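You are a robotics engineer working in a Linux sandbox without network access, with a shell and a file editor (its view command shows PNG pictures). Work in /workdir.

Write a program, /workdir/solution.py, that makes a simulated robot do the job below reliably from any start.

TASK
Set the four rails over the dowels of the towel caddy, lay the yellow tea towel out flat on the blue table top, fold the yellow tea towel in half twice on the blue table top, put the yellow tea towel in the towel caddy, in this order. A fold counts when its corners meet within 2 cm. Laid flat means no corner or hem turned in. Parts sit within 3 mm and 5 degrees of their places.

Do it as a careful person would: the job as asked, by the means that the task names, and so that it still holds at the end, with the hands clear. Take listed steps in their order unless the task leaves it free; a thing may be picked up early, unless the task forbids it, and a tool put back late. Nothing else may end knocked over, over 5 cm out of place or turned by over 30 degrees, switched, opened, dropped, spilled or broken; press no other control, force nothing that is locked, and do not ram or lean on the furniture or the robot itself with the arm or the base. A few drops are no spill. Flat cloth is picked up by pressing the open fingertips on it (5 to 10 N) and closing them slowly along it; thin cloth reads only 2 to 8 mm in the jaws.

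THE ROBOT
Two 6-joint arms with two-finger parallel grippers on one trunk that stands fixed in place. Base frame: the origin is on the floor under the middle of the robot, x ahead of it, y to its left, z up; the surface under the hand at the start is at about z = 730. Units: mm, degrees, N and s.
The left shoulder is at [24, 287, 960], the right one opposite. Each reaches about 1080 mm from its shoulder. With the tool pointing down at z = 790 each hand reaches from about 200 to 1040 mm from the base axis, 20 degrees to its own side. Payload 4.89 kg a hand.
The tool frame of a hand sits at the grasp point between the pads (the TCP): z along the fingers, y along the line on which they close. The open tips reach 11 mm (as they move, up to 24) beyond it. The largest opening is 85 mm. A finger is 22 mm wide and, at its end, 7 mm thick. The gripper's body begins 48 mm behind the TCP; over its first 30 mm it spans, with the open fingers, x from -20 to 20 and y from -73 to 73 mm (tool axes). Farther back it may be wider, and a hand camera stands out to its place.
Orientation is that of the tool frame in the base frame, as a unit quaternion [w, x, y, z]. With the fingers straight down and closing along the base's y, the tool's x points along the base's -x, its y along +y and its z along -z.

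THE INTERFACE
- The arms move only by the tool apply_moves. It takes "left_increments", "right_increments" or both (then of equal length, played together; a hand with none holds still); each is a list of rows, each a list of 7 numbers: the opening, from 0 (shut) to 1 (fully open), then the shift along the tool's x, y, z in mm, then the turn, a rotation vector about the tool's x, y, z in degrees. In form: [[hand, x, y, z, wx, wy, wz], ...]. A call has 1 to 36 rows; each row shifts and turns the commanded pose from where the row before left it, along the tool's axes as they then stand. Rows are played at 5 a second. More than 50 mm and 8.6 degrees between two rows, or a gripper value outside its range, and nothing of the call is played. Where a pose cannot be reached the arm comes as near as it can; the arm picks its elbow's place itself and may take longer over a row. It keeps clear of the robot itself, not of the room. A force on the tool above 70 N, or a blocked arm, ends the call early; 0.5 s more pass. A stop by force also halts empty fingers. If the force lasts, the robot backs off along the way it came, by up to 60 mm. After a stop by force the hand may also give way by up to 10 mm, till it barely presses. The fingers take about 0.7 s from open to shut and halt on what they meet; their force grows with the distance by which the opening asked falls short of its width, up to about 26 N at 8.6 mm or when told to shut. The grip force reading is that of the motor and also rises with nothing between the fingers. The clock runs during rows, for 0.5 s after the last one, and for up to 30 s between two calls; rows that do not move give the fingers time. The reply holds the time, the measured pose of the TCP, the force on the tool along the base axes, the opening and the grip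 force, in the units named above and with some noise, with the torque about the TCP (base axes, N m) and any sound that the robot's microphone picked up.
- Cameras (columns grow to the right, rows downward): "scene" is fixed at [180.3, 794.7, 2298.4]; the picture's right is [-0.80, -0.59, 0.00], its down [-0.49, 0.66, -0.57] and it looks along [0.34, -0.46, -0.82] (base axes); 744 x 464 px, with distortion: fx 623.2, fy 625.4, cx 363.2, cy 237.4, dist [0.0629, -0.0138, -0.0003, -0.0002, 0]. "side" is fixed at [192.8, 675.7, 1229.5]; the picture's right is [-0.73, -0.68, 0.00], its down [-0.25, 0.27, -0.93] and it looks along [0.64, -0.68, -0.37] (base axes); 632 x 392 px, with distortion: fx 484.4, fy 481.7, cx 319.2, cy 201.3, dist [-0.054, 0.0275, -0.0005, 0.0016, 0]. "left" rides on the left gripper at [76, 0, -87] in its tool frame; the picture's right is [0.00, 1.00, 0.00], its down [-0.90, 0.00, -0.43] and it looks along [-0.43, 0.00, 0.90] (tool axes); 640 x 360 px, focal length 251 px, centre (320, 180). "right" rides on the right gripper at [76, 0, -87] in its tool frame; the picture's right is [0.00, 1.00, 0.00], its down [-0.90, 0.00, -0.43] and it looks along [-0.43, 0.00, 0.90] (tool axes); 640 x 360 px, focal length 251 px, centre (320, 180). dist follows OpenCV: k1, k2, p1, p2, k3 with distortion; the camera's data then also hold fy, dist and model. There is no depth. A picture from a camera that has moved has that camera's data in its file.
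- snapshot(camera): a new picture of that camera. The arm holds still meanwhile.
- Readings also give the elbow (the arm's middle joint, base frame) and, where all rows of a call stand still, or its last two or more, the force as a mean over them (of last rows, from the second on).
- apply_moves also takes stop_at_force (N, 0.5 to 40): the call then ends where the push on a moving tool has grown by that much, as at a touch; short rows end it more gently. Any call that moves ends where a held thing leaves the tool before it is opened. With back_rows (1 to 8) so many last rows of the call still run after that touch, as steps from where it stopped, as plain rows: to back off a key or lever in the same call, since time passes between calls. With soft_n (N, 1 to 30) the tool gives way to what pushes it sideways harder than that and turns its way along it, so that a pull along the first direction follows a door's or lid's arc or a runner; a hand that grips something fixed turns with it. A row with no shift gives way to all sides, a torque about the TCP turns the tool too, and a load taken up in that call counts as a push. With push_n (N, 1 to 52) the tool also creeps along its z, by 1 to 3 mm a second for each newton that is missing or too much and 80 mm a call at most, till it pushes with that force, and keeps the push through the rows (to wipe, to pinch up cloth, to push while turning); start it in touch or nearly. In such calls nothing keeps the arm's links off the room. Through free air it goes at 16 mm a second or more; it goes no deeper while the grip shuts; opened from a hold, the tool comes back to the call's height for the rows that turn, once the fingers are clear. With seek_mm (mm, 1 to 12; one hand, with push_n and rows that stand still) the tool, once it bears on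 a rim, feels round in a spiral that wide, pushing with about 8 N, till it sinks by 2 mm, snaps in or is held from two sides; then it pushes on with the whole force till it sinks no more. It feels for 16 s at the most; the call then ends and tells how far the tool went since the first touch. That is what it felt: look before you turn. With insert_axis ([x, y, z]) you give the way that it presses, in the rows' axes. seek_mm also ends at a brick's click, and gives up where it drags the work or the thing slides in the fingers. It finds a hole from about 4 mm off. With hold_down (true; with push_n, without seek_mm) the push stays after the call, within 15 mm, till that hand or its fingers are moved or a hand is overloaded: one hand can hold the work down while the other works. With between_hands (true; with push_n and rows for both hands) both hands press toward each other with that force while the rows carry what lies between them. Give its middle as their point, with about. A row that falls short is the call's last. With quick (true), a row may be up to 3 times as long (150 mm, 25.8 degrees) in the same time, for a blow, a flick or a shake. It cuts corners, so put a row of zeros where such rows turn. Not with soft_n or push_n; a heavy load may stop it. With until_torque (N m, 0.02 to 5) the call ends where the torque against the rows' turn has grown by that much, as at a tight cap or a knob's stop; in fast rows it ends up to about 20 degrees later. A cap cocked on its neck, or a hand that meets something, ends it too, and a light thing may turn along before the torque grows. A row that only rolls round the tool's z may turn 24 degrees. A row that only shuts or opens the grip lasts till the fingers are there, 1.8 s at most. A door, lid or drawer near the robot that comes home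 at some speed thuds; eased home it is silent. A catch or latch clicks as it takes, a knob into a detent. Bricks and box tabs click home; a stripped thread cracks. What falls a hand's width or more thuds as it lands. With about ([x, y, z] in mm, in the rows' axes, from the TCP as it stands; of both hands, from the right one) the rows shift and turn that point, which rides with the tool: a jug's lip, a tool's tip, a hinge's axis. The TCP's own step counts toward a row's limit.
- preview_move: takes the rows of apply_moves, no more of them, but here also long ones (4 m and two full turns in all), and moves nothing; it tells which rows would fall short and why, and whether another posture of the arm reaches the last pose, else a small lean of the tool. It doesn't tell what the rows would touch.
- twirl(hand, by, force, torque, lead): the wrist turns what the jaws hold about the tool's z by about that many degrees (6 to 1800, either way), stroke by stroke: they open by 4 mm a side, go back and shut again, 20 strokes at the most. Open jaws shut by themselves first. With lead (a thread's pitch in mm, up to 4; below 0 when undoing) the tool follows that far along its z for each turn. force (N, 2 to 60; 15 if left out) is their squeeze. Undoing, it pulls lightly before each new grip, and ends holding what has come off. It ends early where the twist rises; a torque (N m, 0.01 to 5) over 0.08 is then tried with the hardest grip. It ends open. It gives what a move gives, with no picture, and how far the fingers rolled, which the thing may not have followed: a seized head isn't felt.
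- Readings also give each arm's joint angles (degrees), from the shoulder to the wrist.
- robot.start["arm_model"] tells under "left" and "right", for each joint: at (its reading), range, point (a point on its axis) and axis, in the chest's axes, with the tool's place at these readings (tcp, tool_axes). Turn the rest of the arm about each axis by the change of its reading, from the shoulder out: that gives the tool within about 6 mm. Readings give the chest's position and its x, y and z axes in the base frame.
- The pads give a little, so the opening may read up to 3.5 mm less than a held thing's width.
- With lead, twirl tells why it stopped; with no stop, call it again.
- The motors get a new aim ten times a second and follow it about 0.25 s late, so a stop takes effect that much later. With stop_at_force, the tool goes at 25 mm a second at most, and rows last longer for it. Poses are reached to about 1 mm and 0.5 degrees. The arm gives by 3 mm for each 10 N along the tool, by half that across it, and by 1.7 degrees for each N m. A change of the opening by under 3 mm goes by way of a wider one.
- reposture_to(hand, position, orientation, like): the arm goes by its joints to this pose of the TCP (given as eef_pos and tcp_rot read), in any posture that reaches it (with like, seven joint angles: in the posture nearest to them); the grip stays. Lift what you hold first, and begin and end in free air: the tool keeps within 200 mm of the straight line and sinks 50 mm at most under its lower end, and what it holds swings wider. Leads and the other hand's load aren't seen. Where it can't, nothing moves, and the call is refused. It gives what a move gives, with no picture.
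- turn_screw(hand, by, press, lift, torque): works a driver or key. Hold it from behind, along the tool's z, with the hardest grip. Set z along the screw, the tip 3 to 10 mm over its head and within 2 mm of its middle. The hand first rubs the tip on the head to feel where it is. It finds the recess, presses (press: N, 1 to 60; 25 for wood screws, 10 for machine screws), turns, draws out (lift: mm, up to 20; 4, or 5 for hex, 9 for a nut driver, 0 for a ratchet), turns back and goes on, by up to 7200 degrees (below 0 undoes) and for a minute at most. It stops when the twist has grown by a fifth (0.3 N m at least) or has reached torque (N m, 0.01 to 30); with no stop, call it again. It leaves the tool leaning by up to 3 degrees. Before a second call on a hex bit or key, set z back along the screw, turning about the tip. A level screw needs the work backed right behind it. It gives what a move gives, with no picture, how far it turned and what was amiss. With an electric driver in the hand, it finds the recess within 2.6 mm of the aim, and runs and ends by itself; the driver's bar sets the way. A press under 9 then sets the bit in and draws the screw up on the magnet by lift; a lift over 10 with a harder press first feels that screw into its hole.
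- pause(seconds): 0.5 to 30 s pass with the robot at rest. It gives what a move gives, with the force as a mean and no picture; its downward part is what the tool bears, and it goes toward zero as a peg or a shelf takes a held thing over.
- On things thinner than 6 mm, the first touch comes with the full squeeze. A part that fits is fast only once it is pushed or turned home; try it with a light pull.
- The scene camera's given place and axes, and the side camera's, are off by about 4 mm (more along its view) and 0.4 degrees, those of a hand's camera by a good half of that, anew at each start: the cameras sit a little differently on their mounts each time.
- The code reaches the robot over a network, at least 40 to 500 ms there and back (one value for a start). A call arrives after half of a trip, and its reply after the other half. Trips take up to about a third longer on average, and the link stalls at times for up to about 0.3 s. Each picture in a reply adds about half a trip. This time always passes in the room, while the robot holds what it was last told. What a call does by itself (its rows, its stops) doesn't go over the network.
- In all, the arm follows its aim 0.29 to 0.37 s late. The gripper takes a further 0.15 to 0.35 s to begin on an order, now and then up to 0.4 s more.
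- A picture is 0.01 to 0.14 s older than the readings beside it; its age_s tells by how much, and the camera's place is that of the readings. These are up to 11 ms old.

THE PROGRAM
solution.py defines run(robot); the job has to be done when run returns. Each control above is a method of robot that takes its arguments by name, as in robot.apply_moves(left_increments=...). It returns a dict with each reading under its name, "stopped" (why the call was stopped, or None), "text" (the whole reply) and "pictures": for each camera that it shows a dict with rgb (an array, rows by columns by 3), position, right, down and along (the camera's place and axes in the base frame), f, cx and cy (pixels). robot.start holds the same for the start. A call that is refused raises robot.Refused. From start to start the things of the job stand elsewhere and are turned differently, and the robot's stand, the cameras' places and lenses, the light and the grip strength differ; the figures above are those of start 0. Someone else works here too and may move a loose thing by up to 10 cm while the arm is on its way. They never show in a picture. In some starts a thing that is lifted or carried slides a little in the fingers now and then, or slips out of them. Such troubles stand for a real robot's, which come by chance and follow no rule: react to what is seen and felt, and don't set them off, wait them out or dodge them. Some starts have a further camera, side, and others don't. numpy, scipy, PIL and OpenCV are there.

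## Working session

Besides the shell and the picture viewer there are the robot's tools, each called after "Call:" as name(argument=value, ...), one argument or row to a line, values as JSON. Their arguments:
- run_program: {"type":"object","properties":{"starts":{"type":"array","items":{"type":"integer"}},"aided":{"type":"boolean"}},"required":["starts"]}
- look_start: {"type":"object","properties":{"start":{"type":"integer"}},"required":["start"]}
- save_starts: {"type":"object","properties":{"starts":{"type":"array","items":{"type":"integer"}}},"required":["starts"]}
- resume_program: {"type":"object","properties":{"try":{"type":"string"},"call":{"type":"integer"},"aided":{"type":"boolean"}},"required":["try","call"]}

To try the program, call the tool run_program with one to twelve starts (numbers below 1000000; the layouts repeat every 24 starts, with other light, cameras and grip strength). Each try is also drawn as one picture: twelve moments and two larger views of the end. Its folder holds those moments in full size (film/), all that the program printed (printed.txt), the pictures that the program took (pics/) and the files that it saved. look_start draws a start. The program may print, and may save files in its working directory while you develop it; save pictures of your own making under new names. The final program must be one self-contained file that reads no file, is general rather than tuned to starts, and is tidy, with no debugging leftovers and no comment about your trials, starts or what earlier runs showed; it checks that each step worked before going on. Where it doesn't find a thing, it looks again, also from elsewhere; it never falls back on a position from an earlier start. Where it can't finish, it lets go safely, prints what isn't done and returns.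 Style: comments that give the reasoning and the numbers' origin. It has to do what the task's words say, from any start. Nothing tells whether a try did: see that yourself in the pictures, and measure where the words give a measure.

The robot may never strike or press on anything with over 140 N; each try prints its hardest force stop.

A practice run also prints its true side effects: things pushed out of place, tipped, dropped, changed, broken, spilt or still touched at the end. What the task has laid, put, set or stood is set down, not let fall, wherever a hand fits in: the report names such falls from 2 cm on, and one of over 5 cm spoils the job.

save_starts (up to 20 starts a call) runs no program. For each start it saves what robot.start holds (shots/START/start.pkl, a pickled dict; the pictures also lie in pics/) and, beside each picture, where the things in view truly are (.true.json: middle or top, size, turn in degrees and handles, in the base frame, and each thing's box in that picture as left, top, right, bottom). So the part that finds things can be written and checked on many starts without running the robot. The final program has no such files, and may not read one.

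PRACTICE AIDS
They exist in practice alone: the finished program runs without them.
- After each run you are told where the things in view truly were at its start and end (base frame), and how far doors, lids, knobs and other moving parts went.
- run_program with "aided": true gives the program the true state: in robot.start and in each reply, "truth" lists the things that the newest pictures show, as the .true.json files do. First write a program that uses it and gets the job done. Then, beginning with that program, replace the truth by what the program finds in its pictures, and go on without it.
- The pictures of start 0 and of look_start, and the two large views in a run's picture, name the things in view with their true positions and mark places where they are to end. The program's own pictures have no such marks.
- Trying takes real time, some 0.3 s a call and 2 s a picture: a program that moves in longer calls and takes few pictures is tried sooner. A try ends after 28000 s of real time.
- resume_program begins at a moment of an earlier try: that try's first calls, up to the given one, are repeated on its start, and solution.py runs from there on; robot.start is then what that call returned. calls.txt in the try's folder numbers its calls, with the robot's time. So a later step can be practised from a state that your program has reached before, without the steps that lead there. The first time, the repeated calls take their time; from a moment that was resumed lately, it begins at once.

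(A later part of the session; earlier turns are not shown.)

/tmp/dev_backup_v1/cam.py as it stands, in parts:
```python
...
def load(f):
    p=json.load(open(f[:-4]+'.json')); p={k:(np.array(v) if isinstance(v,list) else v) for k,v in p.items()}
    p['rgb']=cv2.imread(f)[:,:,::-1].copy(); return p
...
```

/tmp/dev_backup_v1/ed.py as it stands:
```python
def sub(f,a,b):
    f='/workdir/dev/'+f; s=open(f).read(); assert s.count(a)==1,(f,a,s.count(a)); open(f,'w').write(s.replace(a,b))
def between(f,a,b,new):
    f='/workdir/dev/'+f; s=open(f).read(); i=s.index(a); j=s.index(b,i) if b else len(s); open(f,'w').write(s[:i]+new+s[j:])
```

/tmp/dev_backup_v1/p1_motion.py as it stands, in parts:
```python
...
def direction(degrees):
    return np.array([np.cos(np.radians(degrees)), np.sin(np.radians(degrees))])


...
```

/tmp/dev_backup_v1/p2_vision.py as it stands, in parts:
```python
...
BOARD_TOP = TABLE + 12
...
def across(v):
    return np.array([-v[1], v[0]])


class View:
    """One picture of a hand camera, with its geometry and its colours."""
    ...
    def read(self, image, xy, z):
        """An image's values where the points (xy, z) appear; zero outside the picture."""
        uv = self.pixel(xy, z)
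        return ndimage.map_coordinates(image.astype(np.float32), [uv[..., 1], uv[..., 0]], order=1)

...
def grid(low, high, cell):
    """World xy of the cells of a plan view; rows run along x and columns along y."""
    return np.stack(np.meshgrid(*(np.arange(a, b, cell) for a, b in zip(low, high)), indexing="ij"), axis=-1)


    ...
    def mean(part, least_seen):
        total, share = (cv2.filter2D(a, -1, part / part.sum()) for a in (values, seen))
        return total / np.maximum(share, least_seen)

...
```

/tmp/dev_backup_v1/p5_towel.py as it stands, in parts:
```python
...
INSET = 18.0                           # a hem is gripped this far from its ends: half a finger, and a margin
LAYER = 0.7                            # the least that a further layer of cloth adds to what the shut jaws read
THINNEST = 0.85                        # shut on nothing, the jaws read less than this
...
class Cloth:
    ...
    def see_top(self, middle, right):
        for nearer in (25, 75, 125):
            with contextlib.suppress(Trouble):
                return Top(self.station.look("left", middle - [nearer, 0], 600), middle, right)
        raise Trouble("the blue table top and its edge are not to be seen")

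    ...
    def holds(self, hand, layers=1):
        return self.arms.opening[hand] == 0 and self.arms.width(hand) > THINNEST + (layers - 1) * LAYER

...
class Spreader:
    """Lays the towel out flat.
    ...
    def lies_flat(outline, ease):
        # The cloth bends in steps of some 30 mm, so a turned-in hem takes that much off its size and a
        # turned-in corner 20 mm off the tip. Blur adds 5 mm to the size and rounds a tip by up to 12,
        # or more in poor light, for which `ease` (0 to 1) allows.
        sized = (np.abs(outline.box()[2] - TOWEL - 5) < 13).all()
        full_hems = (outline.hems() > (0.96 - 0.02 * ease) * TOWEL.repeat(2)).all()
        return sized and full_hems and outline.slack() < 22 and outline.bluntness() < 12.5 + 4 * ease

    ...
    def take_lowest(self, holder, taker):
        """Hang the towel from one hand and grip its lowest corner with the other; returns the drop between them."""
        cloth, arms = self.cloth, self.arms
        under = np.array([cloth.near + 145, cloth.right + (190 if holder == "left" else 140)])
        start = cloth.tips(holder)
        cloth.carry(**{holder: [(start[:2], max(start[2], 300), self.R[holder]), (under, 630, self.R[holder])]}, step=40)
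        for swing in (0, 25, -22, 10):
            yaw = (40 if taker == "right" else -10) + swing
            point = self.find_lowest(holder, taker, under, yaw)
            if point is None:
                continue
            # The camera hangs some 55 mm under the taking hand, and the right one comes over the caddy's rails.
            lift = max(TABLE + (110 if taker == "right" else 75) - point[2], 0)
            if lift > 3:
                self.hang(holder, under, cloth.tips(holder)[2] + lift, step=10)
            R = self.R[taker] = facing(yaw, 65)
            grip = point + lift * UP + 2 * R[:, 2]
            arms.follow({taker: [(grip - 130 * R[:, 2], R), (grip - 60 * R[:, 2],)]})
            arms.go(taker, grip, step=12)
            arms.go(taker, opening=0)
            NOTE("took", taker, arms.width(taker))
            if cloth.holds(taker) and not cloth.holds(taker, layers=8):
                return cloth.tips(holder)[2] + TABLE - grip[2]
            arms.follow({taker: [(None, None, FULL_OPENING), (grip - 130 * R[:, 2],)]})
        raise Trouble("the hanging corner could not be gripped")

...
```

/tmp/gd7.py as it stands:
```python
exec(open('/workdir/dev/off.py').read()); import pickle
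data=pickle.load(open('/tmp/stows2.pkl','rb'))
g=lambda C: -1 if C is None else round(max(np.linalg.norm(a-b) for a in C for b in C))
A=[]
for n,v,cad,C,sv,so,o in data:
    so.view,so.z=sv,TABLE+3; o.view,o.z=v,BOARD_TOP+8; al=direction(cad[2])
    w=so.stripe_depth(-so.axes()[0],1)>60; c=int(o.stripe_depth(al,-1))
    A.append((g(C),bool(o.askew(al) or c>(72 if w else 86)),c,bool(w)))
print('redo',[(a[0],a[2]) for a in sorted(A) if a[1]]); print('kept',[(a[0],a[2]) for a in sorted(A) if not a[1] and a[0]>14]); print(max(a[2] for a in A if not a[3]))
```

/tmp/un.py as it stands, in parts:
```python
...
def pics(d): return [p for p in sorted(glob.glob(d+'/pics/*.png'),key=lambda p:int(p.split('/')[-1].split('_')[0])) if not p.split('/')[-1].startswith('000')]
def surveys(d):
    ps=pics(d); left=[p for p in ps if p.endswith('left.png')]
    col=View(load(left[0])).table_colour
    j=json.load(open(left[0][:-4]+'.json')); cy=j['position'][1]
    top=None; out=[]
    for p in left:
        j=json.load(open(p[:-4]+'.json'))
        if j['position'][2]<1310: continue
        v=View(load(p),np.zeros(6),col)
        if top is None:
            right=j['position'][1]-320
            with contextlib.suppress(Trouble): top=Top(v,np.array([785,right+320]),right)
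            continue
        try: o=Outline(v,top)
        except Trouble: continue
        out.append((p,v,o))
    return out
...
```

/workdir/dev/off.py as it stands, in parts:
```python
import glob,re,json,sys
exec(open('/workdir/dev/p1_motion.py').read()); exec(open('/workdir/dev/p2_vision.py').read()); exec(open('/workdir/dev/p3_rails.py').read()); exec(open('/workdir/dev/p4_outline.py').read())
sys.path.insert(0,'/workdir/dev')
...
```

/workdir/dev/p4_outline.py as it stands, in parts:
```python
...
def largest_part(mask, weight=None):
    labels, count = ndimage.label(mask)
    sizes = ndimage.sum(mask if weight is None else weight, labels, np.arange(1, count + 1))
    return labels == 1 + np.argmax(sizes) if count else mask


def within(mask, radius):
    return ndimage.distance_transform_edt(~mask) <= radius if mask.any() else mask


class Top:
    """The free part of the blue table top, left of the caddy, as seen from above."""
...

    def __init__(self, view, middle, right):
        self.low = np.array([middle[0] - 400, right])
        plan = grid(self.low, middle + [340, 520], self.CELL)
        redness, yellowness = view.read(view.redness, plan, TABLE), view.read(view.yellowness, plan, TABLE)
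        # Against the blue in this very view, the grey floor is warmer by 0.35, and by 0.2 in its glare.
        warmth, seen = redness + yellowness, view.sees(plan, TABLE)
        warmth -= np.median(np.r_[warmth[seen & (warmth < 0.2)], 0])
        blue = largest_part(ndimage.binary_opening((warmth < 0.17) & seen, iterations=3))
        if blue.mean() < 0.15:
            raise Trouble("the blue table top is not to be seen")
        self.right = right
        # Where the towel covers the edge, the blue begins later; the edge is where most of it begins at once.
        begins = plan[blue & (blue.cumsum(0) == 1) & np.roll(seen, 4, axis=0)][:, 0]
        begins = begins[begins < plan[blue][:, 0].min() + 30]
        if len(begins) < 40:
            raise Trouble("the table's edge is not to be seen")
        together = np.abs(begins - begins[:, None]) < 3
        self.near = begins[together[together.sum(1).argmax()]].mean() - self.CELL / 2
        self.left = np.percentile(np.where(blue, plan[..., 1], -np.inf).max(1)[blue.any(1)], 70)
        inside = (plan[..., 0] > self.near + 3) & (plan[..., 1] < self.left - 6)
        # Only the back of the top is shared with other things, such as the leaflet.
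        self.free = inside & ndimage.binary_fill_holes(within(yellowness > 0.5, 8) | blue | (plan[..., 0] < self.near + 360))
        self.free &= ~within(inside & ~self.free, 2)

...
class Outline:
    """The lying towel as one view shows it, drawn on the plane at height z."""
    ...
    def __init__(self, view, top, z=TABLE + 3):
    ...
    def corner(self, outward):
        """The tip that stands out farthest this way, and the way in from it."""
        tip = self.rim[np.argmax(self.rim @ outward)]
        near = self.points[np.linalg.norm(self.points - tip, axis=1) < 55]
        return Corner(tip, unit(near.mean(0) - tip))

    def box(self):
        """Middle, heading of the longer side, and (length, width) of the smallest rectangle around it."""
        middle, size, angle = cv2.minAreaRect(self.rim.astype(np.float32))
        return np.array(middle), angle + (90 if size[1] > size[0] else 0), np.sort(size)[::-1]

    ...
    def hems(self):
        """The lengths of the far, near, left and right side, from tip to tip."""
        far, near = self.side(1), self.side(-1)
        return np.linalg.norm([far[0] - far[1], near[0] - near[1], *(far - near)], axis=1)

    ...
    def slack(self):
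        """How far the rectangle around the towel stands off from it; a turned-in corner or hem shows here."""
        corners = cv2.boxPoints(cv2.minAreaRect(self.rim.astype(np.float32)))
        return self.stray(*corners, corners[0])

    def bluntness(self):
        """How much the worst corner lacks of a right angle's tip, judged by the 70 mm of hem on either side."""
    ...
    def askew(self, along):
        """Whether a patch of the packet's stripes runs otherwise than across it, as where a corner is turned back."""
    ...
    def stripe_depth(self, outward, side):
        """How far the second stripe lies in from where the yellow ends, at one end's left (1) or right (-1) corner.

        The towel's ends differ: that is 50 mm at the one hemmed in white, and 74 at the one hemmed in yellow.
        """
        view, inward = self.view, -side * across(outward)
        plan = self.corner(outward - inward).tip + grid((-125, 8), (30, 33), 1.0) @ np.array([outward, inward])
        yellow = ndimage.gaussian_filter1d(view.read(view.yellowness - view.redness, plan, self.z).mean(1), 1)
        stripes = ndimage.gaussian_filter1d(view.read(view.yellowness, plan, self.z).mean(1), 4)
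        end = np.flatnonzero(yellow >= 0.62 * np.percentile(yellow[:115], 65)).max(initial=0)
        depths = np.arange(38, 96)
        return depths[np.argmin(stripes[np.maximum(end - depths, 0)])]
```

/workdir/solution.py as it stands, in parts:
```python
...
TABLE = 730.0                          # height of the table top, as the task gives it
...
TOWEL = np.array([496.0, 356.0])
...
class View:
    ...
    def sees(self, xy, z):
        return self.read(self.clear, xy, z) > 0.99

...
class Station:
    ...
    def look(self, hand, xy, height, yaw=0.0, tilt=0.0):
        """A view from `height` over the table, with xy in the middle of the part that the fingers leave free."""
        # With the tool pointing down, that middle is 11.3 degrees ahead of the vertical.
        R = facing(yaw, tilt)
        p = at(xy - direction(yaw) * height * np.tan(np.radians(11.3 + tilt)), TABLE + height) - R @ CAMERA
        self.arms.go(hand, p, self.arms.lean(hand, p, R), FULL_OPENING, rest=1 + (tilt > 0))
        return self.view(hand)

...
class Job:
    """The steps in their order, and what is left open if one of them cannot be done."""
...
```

View /tmp/m.jpg

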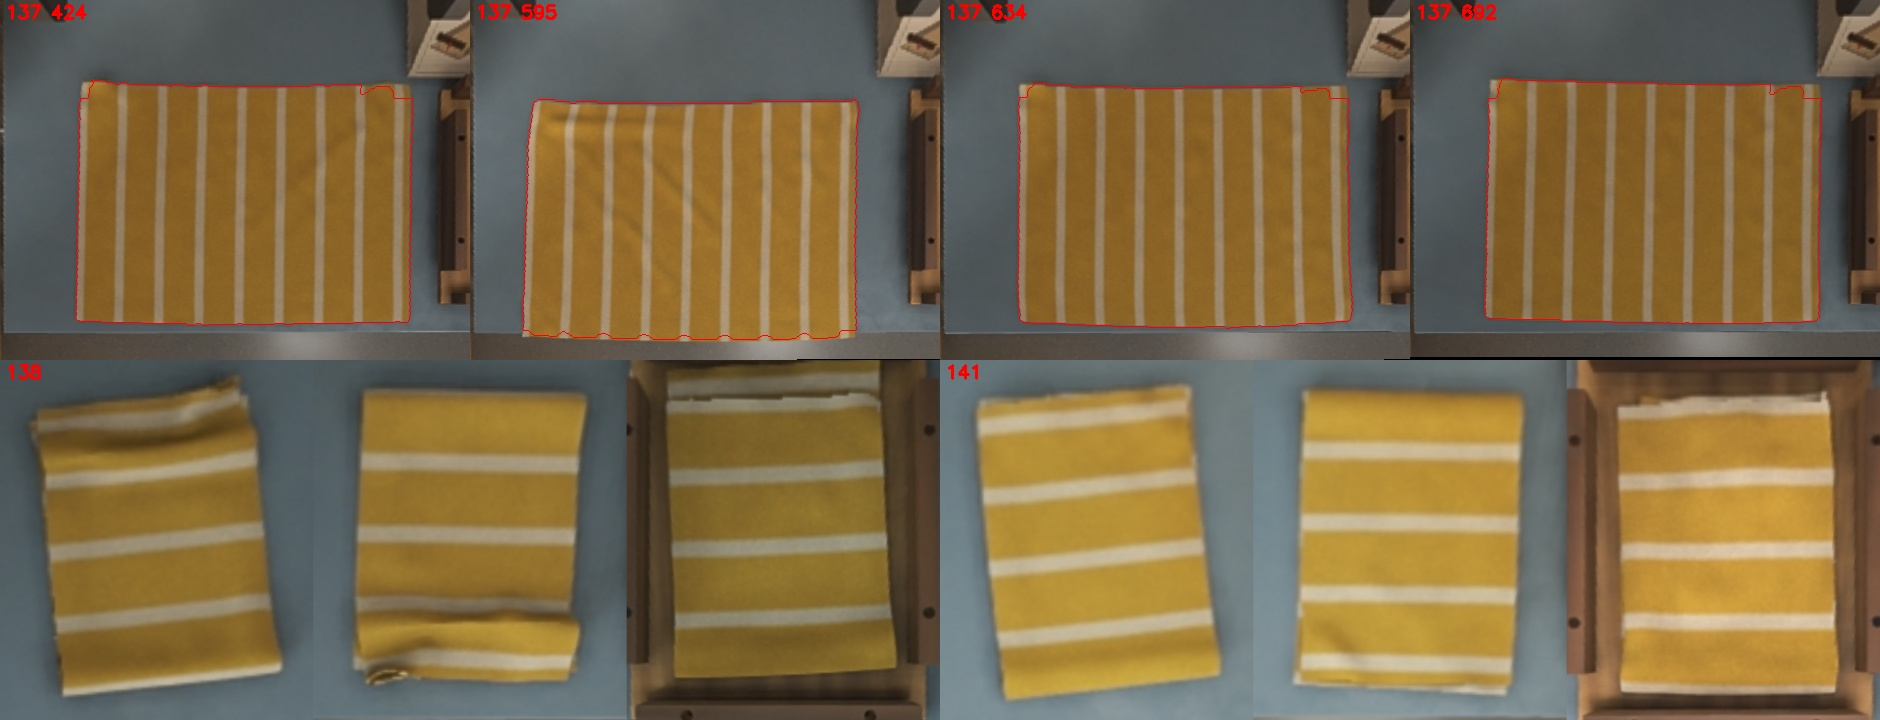

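```bash
cd /workdir; cat > /tmp/q1.py <<'EOF'
src=open('/tmp/un.py').read().split("if __name__")[0]; exec(src)
# which look gave the top?
def tops(d):
    left=[p for p in pics(d) if p.endswith('left.png')]; col=View(load(left[0])).table_colour; out=[]
    for p in left:
        j=json.load(open(p[:-4]+'.json'))
        if j['position'][2]<1310: continue
        v=View(load(p),np.zeros(6),col); right=j['position'][1]-320; out.append(v)
        try: return out,Top(v,np.array([785,right+320]),right)
        except Trouble: pass
for n in ('066_start130','067_start137','067_start138','067_start133'):
    vs,t=tops('/workdir/runs/'+n); print(n,'looks',len(vs),[round(v.position[0]) for v in vs],round(t.near))
# 138 profile
d='/workdir/runs/067_start138'; vs,t=tops(d); ps=pics(d); k=max(i for i,p in enumerate(ps) if p.endswith('left.png'))
col=View(load([p for p in ps if p.endswith('right.png')][0])).table_colour
v=View(load(ps[k+1]),np.zeros(6),col); o=Outline(v,t,BOARD_TOP+8); al=direction(0); tip=o.corner(al-across(al)).tip
print('tip',tip,'depth',o.stripe_depth(al,-1),'box',o.box()[2])
g=tip+grid((-30,8),(50,33),1.0)
for name,im in (('pure',v.yellowness-v.redness),('yel',v.yellowness),('light',v.light)): print(name,v.read(im,g,o.z).mean(1)[::4].round(2))
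pickle.dump((v,o),open('/tmp/o138.pkl','wb'))
# four-layer grips
out=[]
for d in sorted(sum([glob.glob('/workdir/runs/%s_*'%a) for a in '055 058 062 064'.split()],[])):
    L=open(d+'/notes.log').read().split('\n'); two=None
    for i,l in enumerate(L):
        m=re.search(r'overhang (\d) \d+ \[([\d.]+), ([\d.]+)\]',l)
        if m and m[1]=='2': two=(float(m[2]),float(m[3]))
        if m and m[1]=='4': four=(float(m[2]),float(m[3]))
        if 'STOWED' in l:
            try: C=np.array(json.loads(re.search(r'\[\[.*\]\]',L[i-1])[0]),float); out.append((min(four),four,two,round(max(np.linalg.norm(a-b) for a in C for b in C))))
            except Exception: pass
print([o[1:] for o in sorted(out)][:14]); print([o[1:] for o in out if o[3]>40]); print(np.percentile([o[0] for o in out],(25,50,75,100)))
EOF
python3 /tmp/q1.py
```

```text
066_start130 looks 2 [639, 590] 580
067_start137 looks 2 [641, 589] 579
067_start138 looks 1 [637] 584
067_start133 looks 1 [641] 584
tip [ 885.43272171 -105.5       ] depth 49 box [223.43630981 184.97169495]
pure [0.5  0.5  0.5  0.5  0.51 0.5  0.49 0.47 0.3  0.08 0.01 0.04 0.09 0.03 0.02 0.07 0.28 0.39 0.31 0.14]
yel [0.9  0.9  0.9  0.9  0.9  0.9  0.89 0.86 0.65 0.35 0.24 0.29 0.37 0.26 0.24 0.33 0.61 0.76 0.68 0.55]
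light [ 0.04  0.04  0.03  0.03  0.04  0.03  0.02  0.01  0.06  0.22  0.27  0.09 -0.13  0.08  0.16  0.11 -0.09 -0.17 -0.32 -0.68]
[((3.0, 4.7), (2.2, 2.5), 19), ((4.1, 3.1), (2.8, 2.5), 113), ((3.5, 3.9), (2.1, 2.7), 232), ((3.8, 3.5), (2.9, 3.7), 25), ((3.6, 3.9), (2.3, 2.2), 34), ((3.7, 4.0), (2.1, 2.6), 20), ((3.8, 4.3), (2.4, 2.5), 13), ((3.8, 4.6), (2.9, 3.7), 18), ((3.9, 4.2), (3.6, 2.7), 12), ((3.9, 4.3), (2.2, 2.5), 12), ((3.9, 4.3), (2.3, 2.3), 6), ((3.9, 4.5), (2.9, 2.5), 6), ((3.9, 4.6), (2.8, 2.2), 12), ((4.0, 3.9), (10.1, 3.4), 8)]
[((4.1, 3.1), (2.8, 2.5), 113), ((3.5, 3.9), (2.1, 2.7), 232)]
[3.9  4.   4.25 4.6 ]
```

```bash
cd /workdir; cp -r dev /tmp/dev_backup_v2; python3 - <<'EOF'
exec(open('dev/ed.py').read())
between('p4_outline.py','''    def __init__(self, view, middle, right):''','''        if blue.mean() < 0.15:''','''    def __init__(self, views, middle, right):
        """The last view gives the edges. One taken from nearer misses the back of the top, which the others add."""
        self.low = np.array([middle[0] - 400, right])
        plan = grid(self.low, middle + [340, 520], self.CELL)
        known = np.zeros(plan.shape[:2], bool)
        for view in views:
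            redness, yellowness = view.read(view.redness, plan, TABLE), view.read(view.yellowness, plan, TABLE)
            # Against the blue in this very view, the grey floor is warmer by 0.35, and by 0.2 in its glare.
            warmth, seen = redness + yellowness, view.sees(plan, TABLE)
            warmth -= np.median(np.r_[warmth[seen & (warmth < 0.2)], 0])
            blue = largest_part(ndimage.binary_opening((warmth < 0.17) & seen, iterations=3))
            known |= blue | within(yellowness > 0.5, 8)
''')
sub('p4_outline.py','ndimage.binary_fill_holes(within(yellowness > 0.5, 8) | blue | (plan[..., 0] < self.near + 360))','ndimage.binary_fill_holes(known | (plan[..., 0] < self.near + 360))')
sub('p5_towel.py','''        for nearer in (25, 75, 125):
            with contextlib.suppress(Trouble):
                return Top(self.station.look("left", middle - [nearer, 0], 600), middle, right)
''','''        views = []
        for nearer in (25, 75, 125):
            with contextlib.suppress(Trouble):
                views.append(self.station.look("left", middle - [nearer, 0], 600))
                return Top(views, middle, right)
''')
sub('p4_outline.py','grid((-125, 8), (30, 33), 1.0)','grid((-125, 8), (55, 33), 1.0)')
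sub('p4_outline.py','''        depths = np.arange(38, 96)
        return depths[np.argmin(stripes[np.maximum(end - depths, 0)])]
''','''        # Yellow beyond the tip is a lower layer that the outline has missed; the stripe is sought from the tip then.
        places = np.maximum(min(end, 125) - np.arange(38, 96), 0)
        return end - places[np.argmin(stripes[places])]
''')
sub('p5_towel.py','LAYER = 0.7                            # the least that a further layer of cloth adds to what the shut jaws read',
 'LAYER = 0.9                            # what a further layer adds to the jaws\' reading; four layers read about 4 mm')
sub('p5_towel.py','not cloth.holds(taker, layers=8)','not cloth.holds(taker, layers=7)')
EOF
python3 dev/final.py; python3 /tmp/gd7.py; cat > /tmp/q2.py <<'EOF'
exec(open('/workdir/solution.py').read())
import glob,json,pickle
def load(p):
    j=json.load(open(p[:-4]+'.json')); j['rgb']=cv2.imread(p)[...,::-1]; return j
def pics(d): return [p for p in sorted(glob.glob(d+'/pics/*.png'),key=lambda p:int(p.split('/')[-1].split('_')[0])) if not p.split('/')[-1].startswith('000')]
J=lambda p:json.load(open(p[:-4]+'.json'))
def tops(d):
    left=[p for p in pics(d) if p.endswith('left.png')]; col=View(load(left[0])).table_colour; out=[]
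    high=[p for p in left if J(p)['position'][2]>1310]
    for k,p in enumerate(high):
        v=View(load(p),np.zeros(6),col); right=v.position[1]-320; out.append(v)
        try: return Top(out,np.array([785,right+320]),right),high[k+1:],col
        except Trouble: pass
for n in ('066_start130','067_start137'):
    t,high,col=tops('/workdir/runs/'+n); r=[]
    for p in high[:13]:
        o=Outline(View(load(p),np.zeros(6),col),t)
        if o.area>0.95*TOWEL.prod() and o.rim[:,0].min()>t.near+4: r.append((p.split('/')[-1][:3],bool(Spreader.lies_flat(o,0)),round(o.slack()),round(float(o.bluntness()),1),o.hems().round().astype(int).tolist()))
    print(n,round(t.near),r)
ims=[]
for n in (132,133,134,135,136,138,139,140,141,142,143):
    d='/workdir/runs/067_start%d'%n; t,_,_=tops(d); ps=pics(d); col=View(load([p for p in ps if p.endswith('right.png')][0])).table_colour; r=[]
    for p in ps:
        if p.endswith('right.png') and abs(J(p)['position'][2]-1200)<4:
            v=View(load(p),np.zeros(6),col)
            try: o=Outline(v,t,BOARD_TOP+8)
            except Trouble: continue
            r.append((int(o.stripe_depth(direction(0),-1)),bool(o.askew(direction(0)))))
            if n in (132,134):
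                c=v.position[:2]+[94,0]; g=grid(c-[150,130],c+[150,130],0.8); ims.append(cv2.resize(np.stack([v.read(v.rgb[...,k],g,BOARD_TOP+6) for k in (2,1,0)],-1).astype(np.uint8)[::-1,::-1].copy(),(313,360)))
    print(n,r,end=' ')
cv2.imwrite('/tmp/m.jpg',np.hstack(ims))
EOF
python3 /tmp/q2.py
```

```text
undefined set()
1734 lines; over 130: []
redo [(20, 77), (23, 73), (25, 75), (25, 82), (26, 78), (34, 81), (232, 50)]
kept [(15, 49), (15, 68), (16, 47), (16, 50), (17, 72), (18, 67), (19, 72), (19, 73), (20, 49), (113, 47)]
79
066_start130 580 [('273', True, 14, 6.6, [491, 485, 353, 360]), ('303', True, 9, 5.4, [485, 492, 357, 360]), ('334', True, 12, 5.5, [486, 492, 351, 362]), ('410', True, 15, 7.4, [482, 494, 347, 356]), ('440', True, 13, 8.3, [489, 492, 347, 357])]
067_start137 579 [('394', True, 16, 10.6, [491, 486, 354, 359]), ('424', True, 10, 7.6, [486, 495, 360, 357]), ('454', True, 15, 7.4, [498, 491, 359, 360]), ('605', True, 17, 9.3, [479, 497, 353, 354]), ('634', True, 13, 6.5, [489, 494, 356, 354])]
132 [(78, False)] 133 [(48, False)] 134 [(71, True)] 135 [(49, False)] 136 [(50, False)] 138 [] 139 [] 140 [(74, False)] 141 [(50, False)] 142 [] 143 [(49, False)] 
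```

View /tmp/m.jpg

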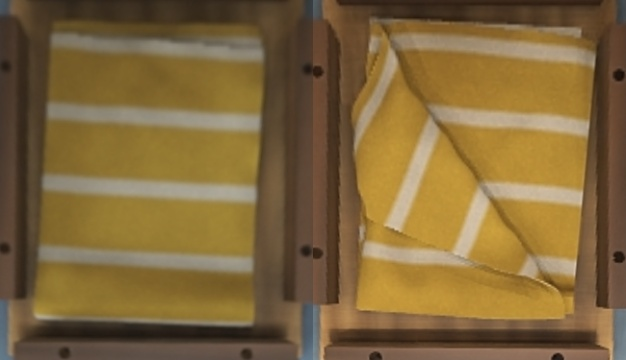

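```bash
cd /workdir; python3 - <<'EOF'
exec(open('/workdir/solution.py').read())
import pickle
v,o=pickle.load(open('/tmp/o138.pkl','rb')); print('138 depth now',o.stripe_depth(direction(0),-1))
EOF
cp solution.py dev/final_v3.py; cat >> solution.py <<'EOF'


class CutOff(BaseException):
    pass


class Timed:
    def __init__(self, robot):
        self.robot, self.start, self.Refused = robot, robot.start, robot.Refused

    def __getattr__(self, name):
        def call(**arguments):
            reply = getattr(self.robot, name)(**arguments)
            if reply.get("time", 0) > 1550:
                raise CutOff()
            return reply
        return call


def run(robot):
    try:
        Job(Timed(robot)).run()
    except CutOff:
        print("CUT OFF at 1550 s: not done.")
EOF
python3 -c "import solution"
```

```text
138 depth now 89
```

Call:
run_program(
  starts=[144,145,146,147,148,149,150,151,152,153],
)

```text
start 144: the program ran to its end; ended at 743 s after 318 calls; force stops 0; side effects: none; picture: runs/068_start144/film.png
truly, at the start (base frame, mm): caddy rail middle [716.0, -274.0, 750.0], turned -1.0 degrees; caddy rail middle [779.0, -323.0, 750.0], turned -6.0 degrees; caddy rail middle [769.0, -376.0, 750.0], turned -2.0 degrees; caddy rail middle [830.0, -499.0, 750.0], turned -11.0 degrees; yellow tea towel middle [859.0, 268.0, 754.0], its own corners [[905.0, 351.0, 733.0], [953.0, 242.0, 733.0], [889.0, 236.0, 793.0], [831.0, 342.0, 754.0]], 21% lying open; blue table top top [860.0, 10.0, 730.0], turned -90.0 degrees; towel caddy top [785.0, -125.0, 742.0], turned -90.0 degrees; towel caddy middle [785.0, -125.0, 743.0], turned -90.0 degrees
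truly, at the end (base frame, mm): caddy rail middle [936.0, -126.0, 762.0], turned 90.0 degrees; caddy rail middle [635.0, -126.0, 762.0], turned 90.0 degrees; caddy rail middle [786.0, -10.0, 762.0], turned 0.0 degrees; caddy rail middle [784.0, -242.0, 762.0], turned 0.0 degrees; yellow tea towel middle [780.0, -122.0, 746.0], its own corners [[894.0, -208.0, 750.0], [893.0, -215.0, 743.0], [893.0, -214.0, 745.0], [894.0, -209.0, 747.0]], 26% lying open; blue table top top [860.0, 10.0, 730.0], turned -90.0 degrees; towel caddy top [785.0, -126.0, 742.0], turned -90.0 degrees
The rails are set, and the towel lies folded in the caddy.

start 145: the program ran to its end; ended at 834 s after 358 calls; force stops 0; side effects: none; picture: runs/068_start145/film.png
truly, at the start (base frame, mm): caddy rail middle [797.0, -193.0, 750.0], turned 0.0 degrees; caddy rail middle [757.0, -230.0, 750.0], turned -2.0 degrees; caddy rail middle [775.0, -413.0, 750.0], turned -39.0 degrees; caddy rail middle [794.0, -295.0, 750.0], turned -1.0 degrees; yellow tea towel middle [823.0, 409.0, 753.0], its own corners [[873.0, 494.0, 731.0], [917.0, 377.0, 732.0], [849.0, 350.0, 805.0], [769.0, 504.0, 731.0]], 23% lying open; blue table top top [860.0, 110.0, 730.0], turned -90.0 degrees; towel caddy top [785.0, -25.0, 742.0], turned -90.0 degrees; towel caddy middle [785.0, -25.0, 743.0], turned -90.0 degrees
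truly, at the end (base frame, mm): caddy rail middle [931.0, -27.0, 762.0], turned 89.0 degrees; caddy rail middle [631.0, -23.0, 762.0], turned 89.0 degrees; caddy rail middle [778.0, -141.0, 762.0], turned -1.0 degrees; caddy rail middle [782.0, 91.0, 762.0], turned -1.0 degrees; yellow tea towel middle [789.0, -34.0, 746.0], its own corners [[911.0, -111.0, 743.0], [909.0, -114.0, 750.0], [910.0, -114.0, 749.0], [910.0, -111.0, 747.0]], 26% lying open; blue table top top [860.0, 110.0, 730.0], turned -90.0 degrees; towel caddy top [780.0, -25.0, 742.0], turned -91.0 degrees; tea towel middle [350.0, -768.0, 915.0], its own corners [[191.0, -643.0, 913.0], [193.0, -648.0, 915.0], [199.0, -647.0, 916.0], [204.0, -648.0, 918.0]], 26% lying open
The rails are set, and the towel lies folded in the caddy.

start 146: the program ran to its end; ended at 1004 s after 500 calls; force stops 0; side effects: none; picture: runs/068_start146/film.png
truly, at the start (base frame, mm): caddy rail middle [828.0, -200.0, 750.0], turned -1.0 degrees; caddy rail middle [716.0, -438.0, 750.0], turned 167.0 degrees; caddy rail middle [762.0, -257.0, 750.0], turned -10.0 degrees; caddy rail middle [782.0, -336.0, 750.0], turned 168.0 degrees; yellow tea towel middle [746.0, 408.0, 753.0], its own corners [[792.0, 498.0, 731.0], [849.0, 373.0, 732.0], [791.0, 370.0, 792.0], [696.0, 488.0, 734.0]], 22% lying open; blue table top top [860.0, 110.0, 730.0], turned -90.0 degrees; towel caddy top [785.0, -25.0, 742.0], turned -90.0 degrees; towel caddy middle [785.0, -25.0, 743.0], turned -90.0 degrees
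truly, at the end (base frame, mm): caddy rail middle [935.0, -27.0, 762.0], turned 90.0 degrees; caddy rail middle [785.0, -141.0, 762.0], turned 180.0 degrees; caddy rail middle [635.0, -26.0, 762.0], turned 90.0 degrees; caddy rail middle [786.0, 91.0, 762.0], turned 180.0 degrees; yellow tea towel middle [784.0, -30.0, 746.0], its own corners [[903.0, -115.0, 745.0], [899.0, -108.0, 747.0], [901.0, -109.0, 748.0], [904.0, -115.0, 743.0]], 27% lying open; blue table top top [860.0, 110.0, 730.0], turned -90.0 degrees; towel caddy top [785.0, -26.0, 742.0], turned -90.0 degrees; tea towel middle [350.0, -768.0, 915.0], its own corners [[191.0, -643.0, 913.0], [193.0, -648.0, 915.0], [199.0, -647.0, 916.0], [204.0, -648.0, 918.0]], 26% lying open
Looking at the rails anew: stopped in row 17 (right hand): the held thing left the tool; the commanded pose is now the measured one
Looking at the rails anew: stopped in row 9 (right hand): the held thing left the tool; the commanded pose is now the measured one
Looking at the rails anew: stopped in row 2 (right hand): the held thing left the tool; the commanded pose is now the measured one
Looking at the rails anew: stopped in row 8 (right hand): the held thing left the tool; the commanded pose is now the measured one
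Looking at the rails anew: the rail has left the fingers
Looking at the rails anew: the rail has left the fingers
Spreading anew: right hand out of reach, approached as far as the arm can: row 5 (row 5: joint 3 at its end (1 is at the shoulder); short by 4.0 mm and 0.0 degrees)
The rails are set, and the towel lies folded in the caddy.

start 147: the program ran to its end; ended at 1030 s after 442 calls; force stops 0; side effects: none; picture: runs/068_start147/film.png
truly, at the start (base frame, mm): caddy rail middle [764.0, -191.0, 750.0], turned 4.0 degrees; caddy rail middle [722.0, -240.0, 750.0], turned 4.0 degrees; caddy rail middle [755.0, -308.0, 750.0], turned 2.0 degrees; caddy rail middle [826.0, -392.0, 750.0], turned 24.0 degrees; yellow tea towel middle [740.0, 403.0, 752.0], its own corners [[803.0, 478.0, 731.0], [820.0, 350.0, 732.0], [771.0, 357.0, 791.0], [727.0, 498.0, 736.0]], 21% lying open; blue table top top [860.0, 110.0, 730.0], turned -90.0 degrees; towel caddy top [785.0, -25.0, 742.0], turned -90.0 degrees; towel caddy middle [785.0, -25.0, 743.0], turned -90.0 degrees
truly, at the end (base frame, mm): caddy rail middle [937.0, -25.0, 762.0], turned 90.0 degrees; caddy rail middle [637.0, -25.0, 762.0], turned 89.0 degrees; caddy rail middle [787.0, 91.0, 762.0], turned 0.0 degrees; caddy rail middle [786.0, -141.0, 762.0], turned 0.0 degrees; yellow tea towel middle [790.0, -34.0, 746.0], its own corners [[910.0, -113.0, 745.0], [912.0, -112.0, 746.0], [908.0, -110.0, 749.0], [908.0, -117.0, 743.0]], 26% lying open; blue table top top [860.0, 110.0, 730.0], turned -90.0 degrees; towel caddy top [786.0, -25.0, 742.0], turned -90.0 degrees; tea towel middle [350.0, -768.0, 915.0], its own corners [[191.0, -643.0, 913.0], [193.0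, -648.0, 915.0], [199.0, -647.0, 916.0], [204.0, -648.0, 918.0]], 26% lying open
Looking at the rails anew: stopped in row 15 (right hand): the held thing left the tool; the commanded pose is now the measured one
The rails are set, and the towel lies folded in the caddy.

start 148: the program ran to its end; ended at 747 s after 346 calls; force stops 0; side effects: none; picture: runs/068_start148/film.png
truly, at the start (base frame, mm): caddy rail middle [730.0, -300.0, 750.0], turned -1.0 degrees; caddy rail middle [717.0, -342.0, 750.0], turned -2.0 degrees; caddy rail middle [775.0, -382.0, 750.0], turned 0.0 degrees; caddy rail middle [799.0, -450.0, 750.0], turned 9.0 degrees; yellow tea towel middle [811.0, 307.0, 754.0], its own corners [[887.0, 383.0, 731.0], [885.0, 245.0, 731.0], [824.0, 245.0, 803.0], [783.0, 405.0, 731.0]], 22% lying open; blue table top top [860.0, 10.0, 730.0], turned -90.0 degrees; towel caddy top [785.0, -125.0, 742.0], turned -90.0 degrees
truly, at the end (base frame, mm): caddy rail middle [935.0, -125.0, 762.0], turned 90.0 degrees; caddy rail middle [634.0, -124.0, 762.0], turned 90.0 degrees; caddy rail middle [784.0, -9.0, 762.0], turned -1.0 degrees; caddy rail middle [784.0, -241.0, 762.0], turned 0.0 degrees; yellow tea towel middle [799.0, -120.0, 746.0], its own corners [[918.0, -207.0, 744.0], [908.0, -206.0, 746.0], [911.0, -204.0, 755.0], [917.0, -210.0, 743.0]], 26% lying open; blue table top top [860.0, 10.0, 730.0], turned -90.0 degrees; towel caddy top [784.0, -125.0, 742.0], turned -90.0 degrees
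The rails are set, and the towel lies folded in the caddy.

start 149: the program ran to its end; ended at 1551 s after 626 calls; force stops 0; side effects: none; picture: runs/068_start149/film.png
truly, at the start (base frame, mm): caddy rail middle [771.0, -194.0, 750.0], turned -3.0 degrees; caddy rail middle [822.0, -276.0, 750.0], turned -8.0 degrees; caddy rail middle [709.0, -325.0, 750.0], turned -179.0 degrees; caddy rail middle [843.0, -412.0, 750.0], turned 25.0 degrees; yellow tea towel middle [841.0, 341.0, 753.0], its own corners [[927.0, 387.0, 731.0], [903.0, 262.0, 731.0], [837.0, 311.0, 803.0], [865.0, 443.0, 742.0]], 22% lying open; blue table top top [860.0, 110.0, 730.0], turned -90.0 degrees; towel caddy top [785.0, -25.0, 742.0], turned -90.0 degrees; towel caddy middle [785.0, -25.0, 743.0], turned -90.0 degrees
truly, at the end (base frame, mm): caddy rail middle [937.0, -24.0, 762.0], turned 90.0 degrees; caddy rail middle [637.0, -25.0, 762.0], turned 90.0 degrees; caddy rail middle [787.0, 91.0, 762.0], turned -180.0 degrees; caddy rail middle [788.0, -140.0, 762.0], turned 0.0 degrees; yellow tea towel middle [844.0, 290.0, 732.0], its own corners [[598.0, 370.0, 733.0], [1085.0, 379.0, 734.0], [1081.0, 377.0, 731.0], [594.0, 366.0, 731.0]], 51% lying open; blue table top top [860.0, 110.0, 730.0], turned -90.0 degrees; towel caddy top [787.0, -25.0, 742.0], turned -90.0 degrees; tea towel middle [350.0, -768.0, 915.0], its own corners [[191.0, -643.0, 913.0], [193.0, -648.0, 915.0], [199.0, -647.0, 916.0], [204.0, -648.0, 918.0]], 26% lying open
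Folding anew: left hand out of reach, approached as far as the arm can: row 14 (row 14: the arm would meet the other arm; short by 8.0 mm and 0.0 degrees)
Folding anew: left hand out of reach, approached as far as the arm can: row 2 (row 2: the arm would meet the other arm; short by 5.0 mm and 0.0 degrees)
CUT OFF at 1550 s: not done.

start 150: the program ran to its end; ended at 741 s after 336 calls; force stops 0; side effects: none; picture: runs/068_start150/film.png
truly, at the start (base frame, mm): caddy rail middle [724.0, -284.0, 750.0], turned 1.0 degrees; caddy rail middle [775.0, -337.0, 750.0], turned -6.0 degrees; caddy rail middle [831.0, -519.0, 750.0], turned -16.0 degrees; caddy rail middle [728.0, -422.0, 750.0], turned -179.0 degrees; yellow tea towel middle [826.0, 244.0, 753.0], its own corners [[912.0, 294.0, 731.0], [894.0, 168.0, 732.0], [830.0, 199.0, 795.0], [841.0, 345.0, 747.0]], 22% lying open; blue table top top [860.0, 10.0, 730.0], turned -90.0 degrees; towel caddy top [785.0, -125.0, 742.0], turned -90.0 degrees; towel caddy middle [785.0, -125.0, 743.0], turned -90.0 degrees
truly, at the end (base frame, mm): caddy rail middle [936.0, -127.0, 762.0], turned 90.0 degrees; caddy rail middle [635.0, -127.0, 762.0], turned 90.0 degrees; caddy rail middle [786.0, -244.0, 762.0], turned 0.0 degrees; caddy rail middle [786.0, -12.0, 762.0], turned 180.0 degrees; yellow tea towel middle [792.0, -123.0, 746.0], its own corners [[908.0, -211.0, 747.0], [904.0, -215.0, 743.0], [901.0, -215.0, 745.0], [905.0, -210.0, 745.0]], 26% lying open; blue table top top [860.0, 10.0, 730.0], turned -90.0 degrees; towel caddy top [785.0, -128.0, 742.0], turned -90.0 degrees
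Looking at the rails anew: stopped in row 10 (right hand): the held thing left the tool; the commanded pose is now the measured one
The rails are set, and the towel lies folded in the caddy.

start 151: the program ran to its end; ended at 622 s after 307 calls; force stops 0; side effects: none; picture: runs/068_start151/film.png
truly, at the start (base frame, mm): caddy rail middle [750.0, -297.0, 750.0], turned 0.0 degrees; caddy rail middle [737.0, -444.0, 750.0], turned -11.0 degrees; caddy rail middle [799.0, -368.0, 750.0], turned -1.0 degrees; caddy rail middle [776.0, -545.0, 750.0], turned 159.0 degrees; yellow tea towel middle [736.0, 252.0, 754.0], its own corners [[816.0, 306.0, 731.0], [786.0, 169.0, 734.0], [709.0, 203.0, 818.0], [745.0, 370.0, 737.0]], 21% lying open; blue table top top [860.0, 10.0, 730.0], turned -90.0 degrees; towel caddy top [785.0, -125.0, 742.0], turned -90.0 degrees; towel caddy middle [785.0, -125.0, 743.0], turned -90.0 degrees
truly, at the end (base frame, mm): caddy rail middle [935.0, -125.0, 762.0], turned 90.0 degrees; caddy rail middle [785.0, -8.0, 762.0], turned 0.0 degrees; caddy rail middle [635.0, -123.0, 762.0], turned 90.0 degrees; caddy rail middle [784.0, -240.0, 762.0], turned 180.0 degrees; yellow tea towel middle [794.0, -118.0, 746.0], its own corners [[904.0, -218.0, 745.0], [905.0, -200.0, 746.0], [910.0, -203.0, 748.0], [904.0, -216.0, 743.0]], 27% lying open; blue table top top [860.0, 10.0, 730.0], turned -90.0 degrees; towel caddy top [784.0, -124.0, 742.0], turned -90.0 degrees
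The rails are set, and the towel lies folded in the caddy.

start 152: the program ran to its end; ended at 695 s after 340 calls; force stops 0; side effects: none; picture: runs/068_start152/film.png
truly, at the start (base frame, mm): caddy rail middle [827.0, -186.0, 750.0], turned 1.0 degrees; caddy rail middle [795.0, -247.0, 750.0], turned -4.0 degrees; caddy rail middle [730.0, -318.0, 750.0], turned 1.0 degrees; caddy rail middle [789.0, -458.0, 750.0], turned -15.0 degrees; yellow tea towel middle [732.0, 377.0, 753.0], its own corners [[800.0, 449.0, 731.0], [814.0, 323.0, 732.0], [761.0, 324.0, 798.0], [709.0, 472.0, 732.0]], 21% lying open; blue table top top [860.0, 110.0, 730.0], turned -90.0 degrees; towel caddy top [785.0, -25.0, 742.0], turned -90.0 degrees; towel caddy middle [785.0, -25.0, 743.0], turned -90.0 degrees
truly, at the end (base frame, mm): caddy rail middle [935.0, -23.0, 762.0], turned 90.0 degrees; caddy rail middle [635.0, -24.0, 762.0], turned 90.0 degrees; caddy rail middle [784.0, 91.0, 762.0], turned 0.0 degrees; caddy rail middle [785.0, -140.0, 762.0], turned 0.0 degrees; yellow tea towel middle [783.0, -29.0, 746.0], its own corners [[907.0, -107.0, 753.0], [894.0, -109.0, 752.0], [897.0, -107.0, 754.0], [908.0, -109.0, 743.0]], 26% lying open; blue table top top [860.0, 110.0, 730.0], turned -90.0 degrees; towel caddy top [785.0, -24.0, 742.0], turned -90.0 degrees; tea towel middle [350.0, -768.0, 915.0], its own corners [[191.0, -643.0, 913.0], [193.0, -648.0, 915.0], [199.0, -647.0, 916.0], [204.0, -648.0, 918.0]], 26% lying open
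Looking at the rails anew: stopped in row 12 (right hand): the held thing left the tool; the commanded pose is now the measured one
The rails are set, and the towel lies folded in the caddy.

start 153: the program ran to its end; ended at 718 s after 308 calls; force stops 0; side effects: none; picture: runs/068_start153/film.png
truly, at the start (base frame, mm): caddy rail middle [724.0, -273.0, 750.0], turned 0.0 degrees; caddy rail middle [777.0, -321.0, 750.0], turned -1.0 degrees; caddy rail middle [722.0, -541.0, 750.0], turned 4.0 degrees; caddy rail middle [719.0, -453.0, 750.0], turned -3.0 degrees; yellow tea towel middle [803.0, 351.0, 754.0], its own corners [[843.0, 431.0, 760.0], [879.0, 282.0, 731.0], [827.0, 300.0, 798.0], [780.0, 453.0, 731.0]], 21% lying open; blue table top top [860.0, 10.0, 730.0], turned -90.0 degrees; towel caddy top [785.0, -125.0, 742.0], turned -90.0 degrees; towel caddy middle [785.0, -125.0, 743.0], turned -90.0 degrees
truly, at the end (base frame, mm): caddy rail middle [934.0, -124.0, 762.0], turned 91.0 degrees; caddy rail middle [634.0, -130.0, 762.0], turned 91.0 degrees; caddy rail middle [787.0, -242.0, 762.0], turned 1.0 degrees; caddy rail middle [781.0, -10.0, 762.0], turned 1.0 degrees; yellow tea towel middle [779.0, -129.0, 746.0], its own corners [[902.0, -207.0, 745.0], [894.0, -210.0, 746.0], [896.0, -209.0, 747.0], [902.0, -209.0, 743.0]], 26% lying open; blue table top top [860.0, 10.0, 730.0], turned -90.0 degrees; towel caddy top [784.0, -127.0, 742.0], turned -89.0 degrees
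The rails are set, and the towel lies folded in the caddy.
```

```bash
cd /workdir; cp solution.py dev/tested_v3_with_cutoff.py; cp dev/final_v3.py solution.py; python3 -c "import solution"; grep -c "CutOff\|Timed" solution.py
```

```text
0
```

```bash
cd /workdir; sed -i 's/top=Top(v,np.array/top=Top([v],np.array/' /tmp/un.py; cat > /tmp/un4.py <<'EOF'
src=open('/tmp/un.py').read().split("if __name__")[0]; exec(src)
ims=[]
for d in sorted(glob.glob('/workdir/runs/068_*')):
    S=surveys(d)
    if d.endswith('149'):
        print('149',[(p.split('/')[-1][:3],round(o.box()[1]),*o.box()[2].round().astype(int).tolist()) for p,v,o in S if o.area<0.6*TOWEL.prod()]); continue
    k=max(i for i,(p,v,o) in enumerate(S) if o.area>0.9*TOWEL.prod())
    P=[s for s in S[k:] if s[2].area<0.35*TOWEL.prod()]
    a=plan(*S[k][1:])[:275,:350]; b=cv2.resize(plan(*P[0][1:],size=(290,220),cell=1.0),(209,275))
    im=np.hstack([a,b]); cv2.putText(im,d[-3:],(5,18),0,0.6,(0,0,255),2); ims.append(im)
cv2.imwrite('/tmp/m.jpg',np.vstack([np.hstack(ims[i:i+3]) for i in range(0,9,3)]))
EOF
python3 /tmp/un4.py; ls runs/068_start149/pics | grep png | sort -n | awk -F_ '$1>=330 && $1<=470' | tr '\n' ' '; echo; diff solution.py dev/tested_v3_with_cutoff.py | grep -c '^<'; grep -nE "open\(|NOTE|TRUTH|LOG\(|SHOW|imwrite|truth|import (os|sys|time|pickle)" solution.py; tail -24 solution.py
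```

```text
149 [('162', 81, 229, 225), ('289', 89, 505, 181), ('299', 1, 505, 184), ('322', 2, 257, 186), ('335', 179, 263, 187), ('339', 178, 265, 186), ('365', 178, 256, 186), ('367', 179, 254, 187), ('484', 91, 503, 186), ('494', 1, 500, 183), ('516', 180, 255, 186), ('528', 177, 257, 191), ('532', 178, 256, 189), ('559', 3, 238, 188), ('561', 3, 238, 186), ('677', 90, 504, 184)]
330_right.png 335_left.png 339_left.png 345_left.png 361_right.png 365_left.png 367_left.png 376_right.png 379_right.png 381_right.png 390_left.png 394_left.png 396_left.png 408_left.png 425_left.png 435_left.png 442_left.png 455_left.png 464_left.png 
0
1335:                elif passes < (3 if outline.box()[2][0] > TOWEL[0] - 22 else 1) and self.near_hem_open(outline):
1363:    def near_hem_open(outline):
                packet = folder.fold(flat)
                self.open_steps = STEPS[3:]
                return folder.put_away(packet)
            except Trouble as trouble:
                print("Folding anew:", trouble)
                holder = self.cloth.recover()
                self.open_steps = STEPS[1:]
        raise Trouble("the folds do not come out right")

    def run(self):
        try:
            self.work()
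            print("The rails are set, and the towel lies folded in the caddy.")
        except Exception as trouble:                                # whatever it was, the hands have to let go
            print("Not done: %s (%s)." % (", ".join(self.open_steps), trouble))
            with contextlib.suppress(Trouble):
                self.cloth.put_down() if self.cloth else self.rails.free_hands()
        for hand in HANDS:
            with contextlib.suppress(Trouble):
                self.station.park(hand)


def run(robot):
    Job(robot).run()
```

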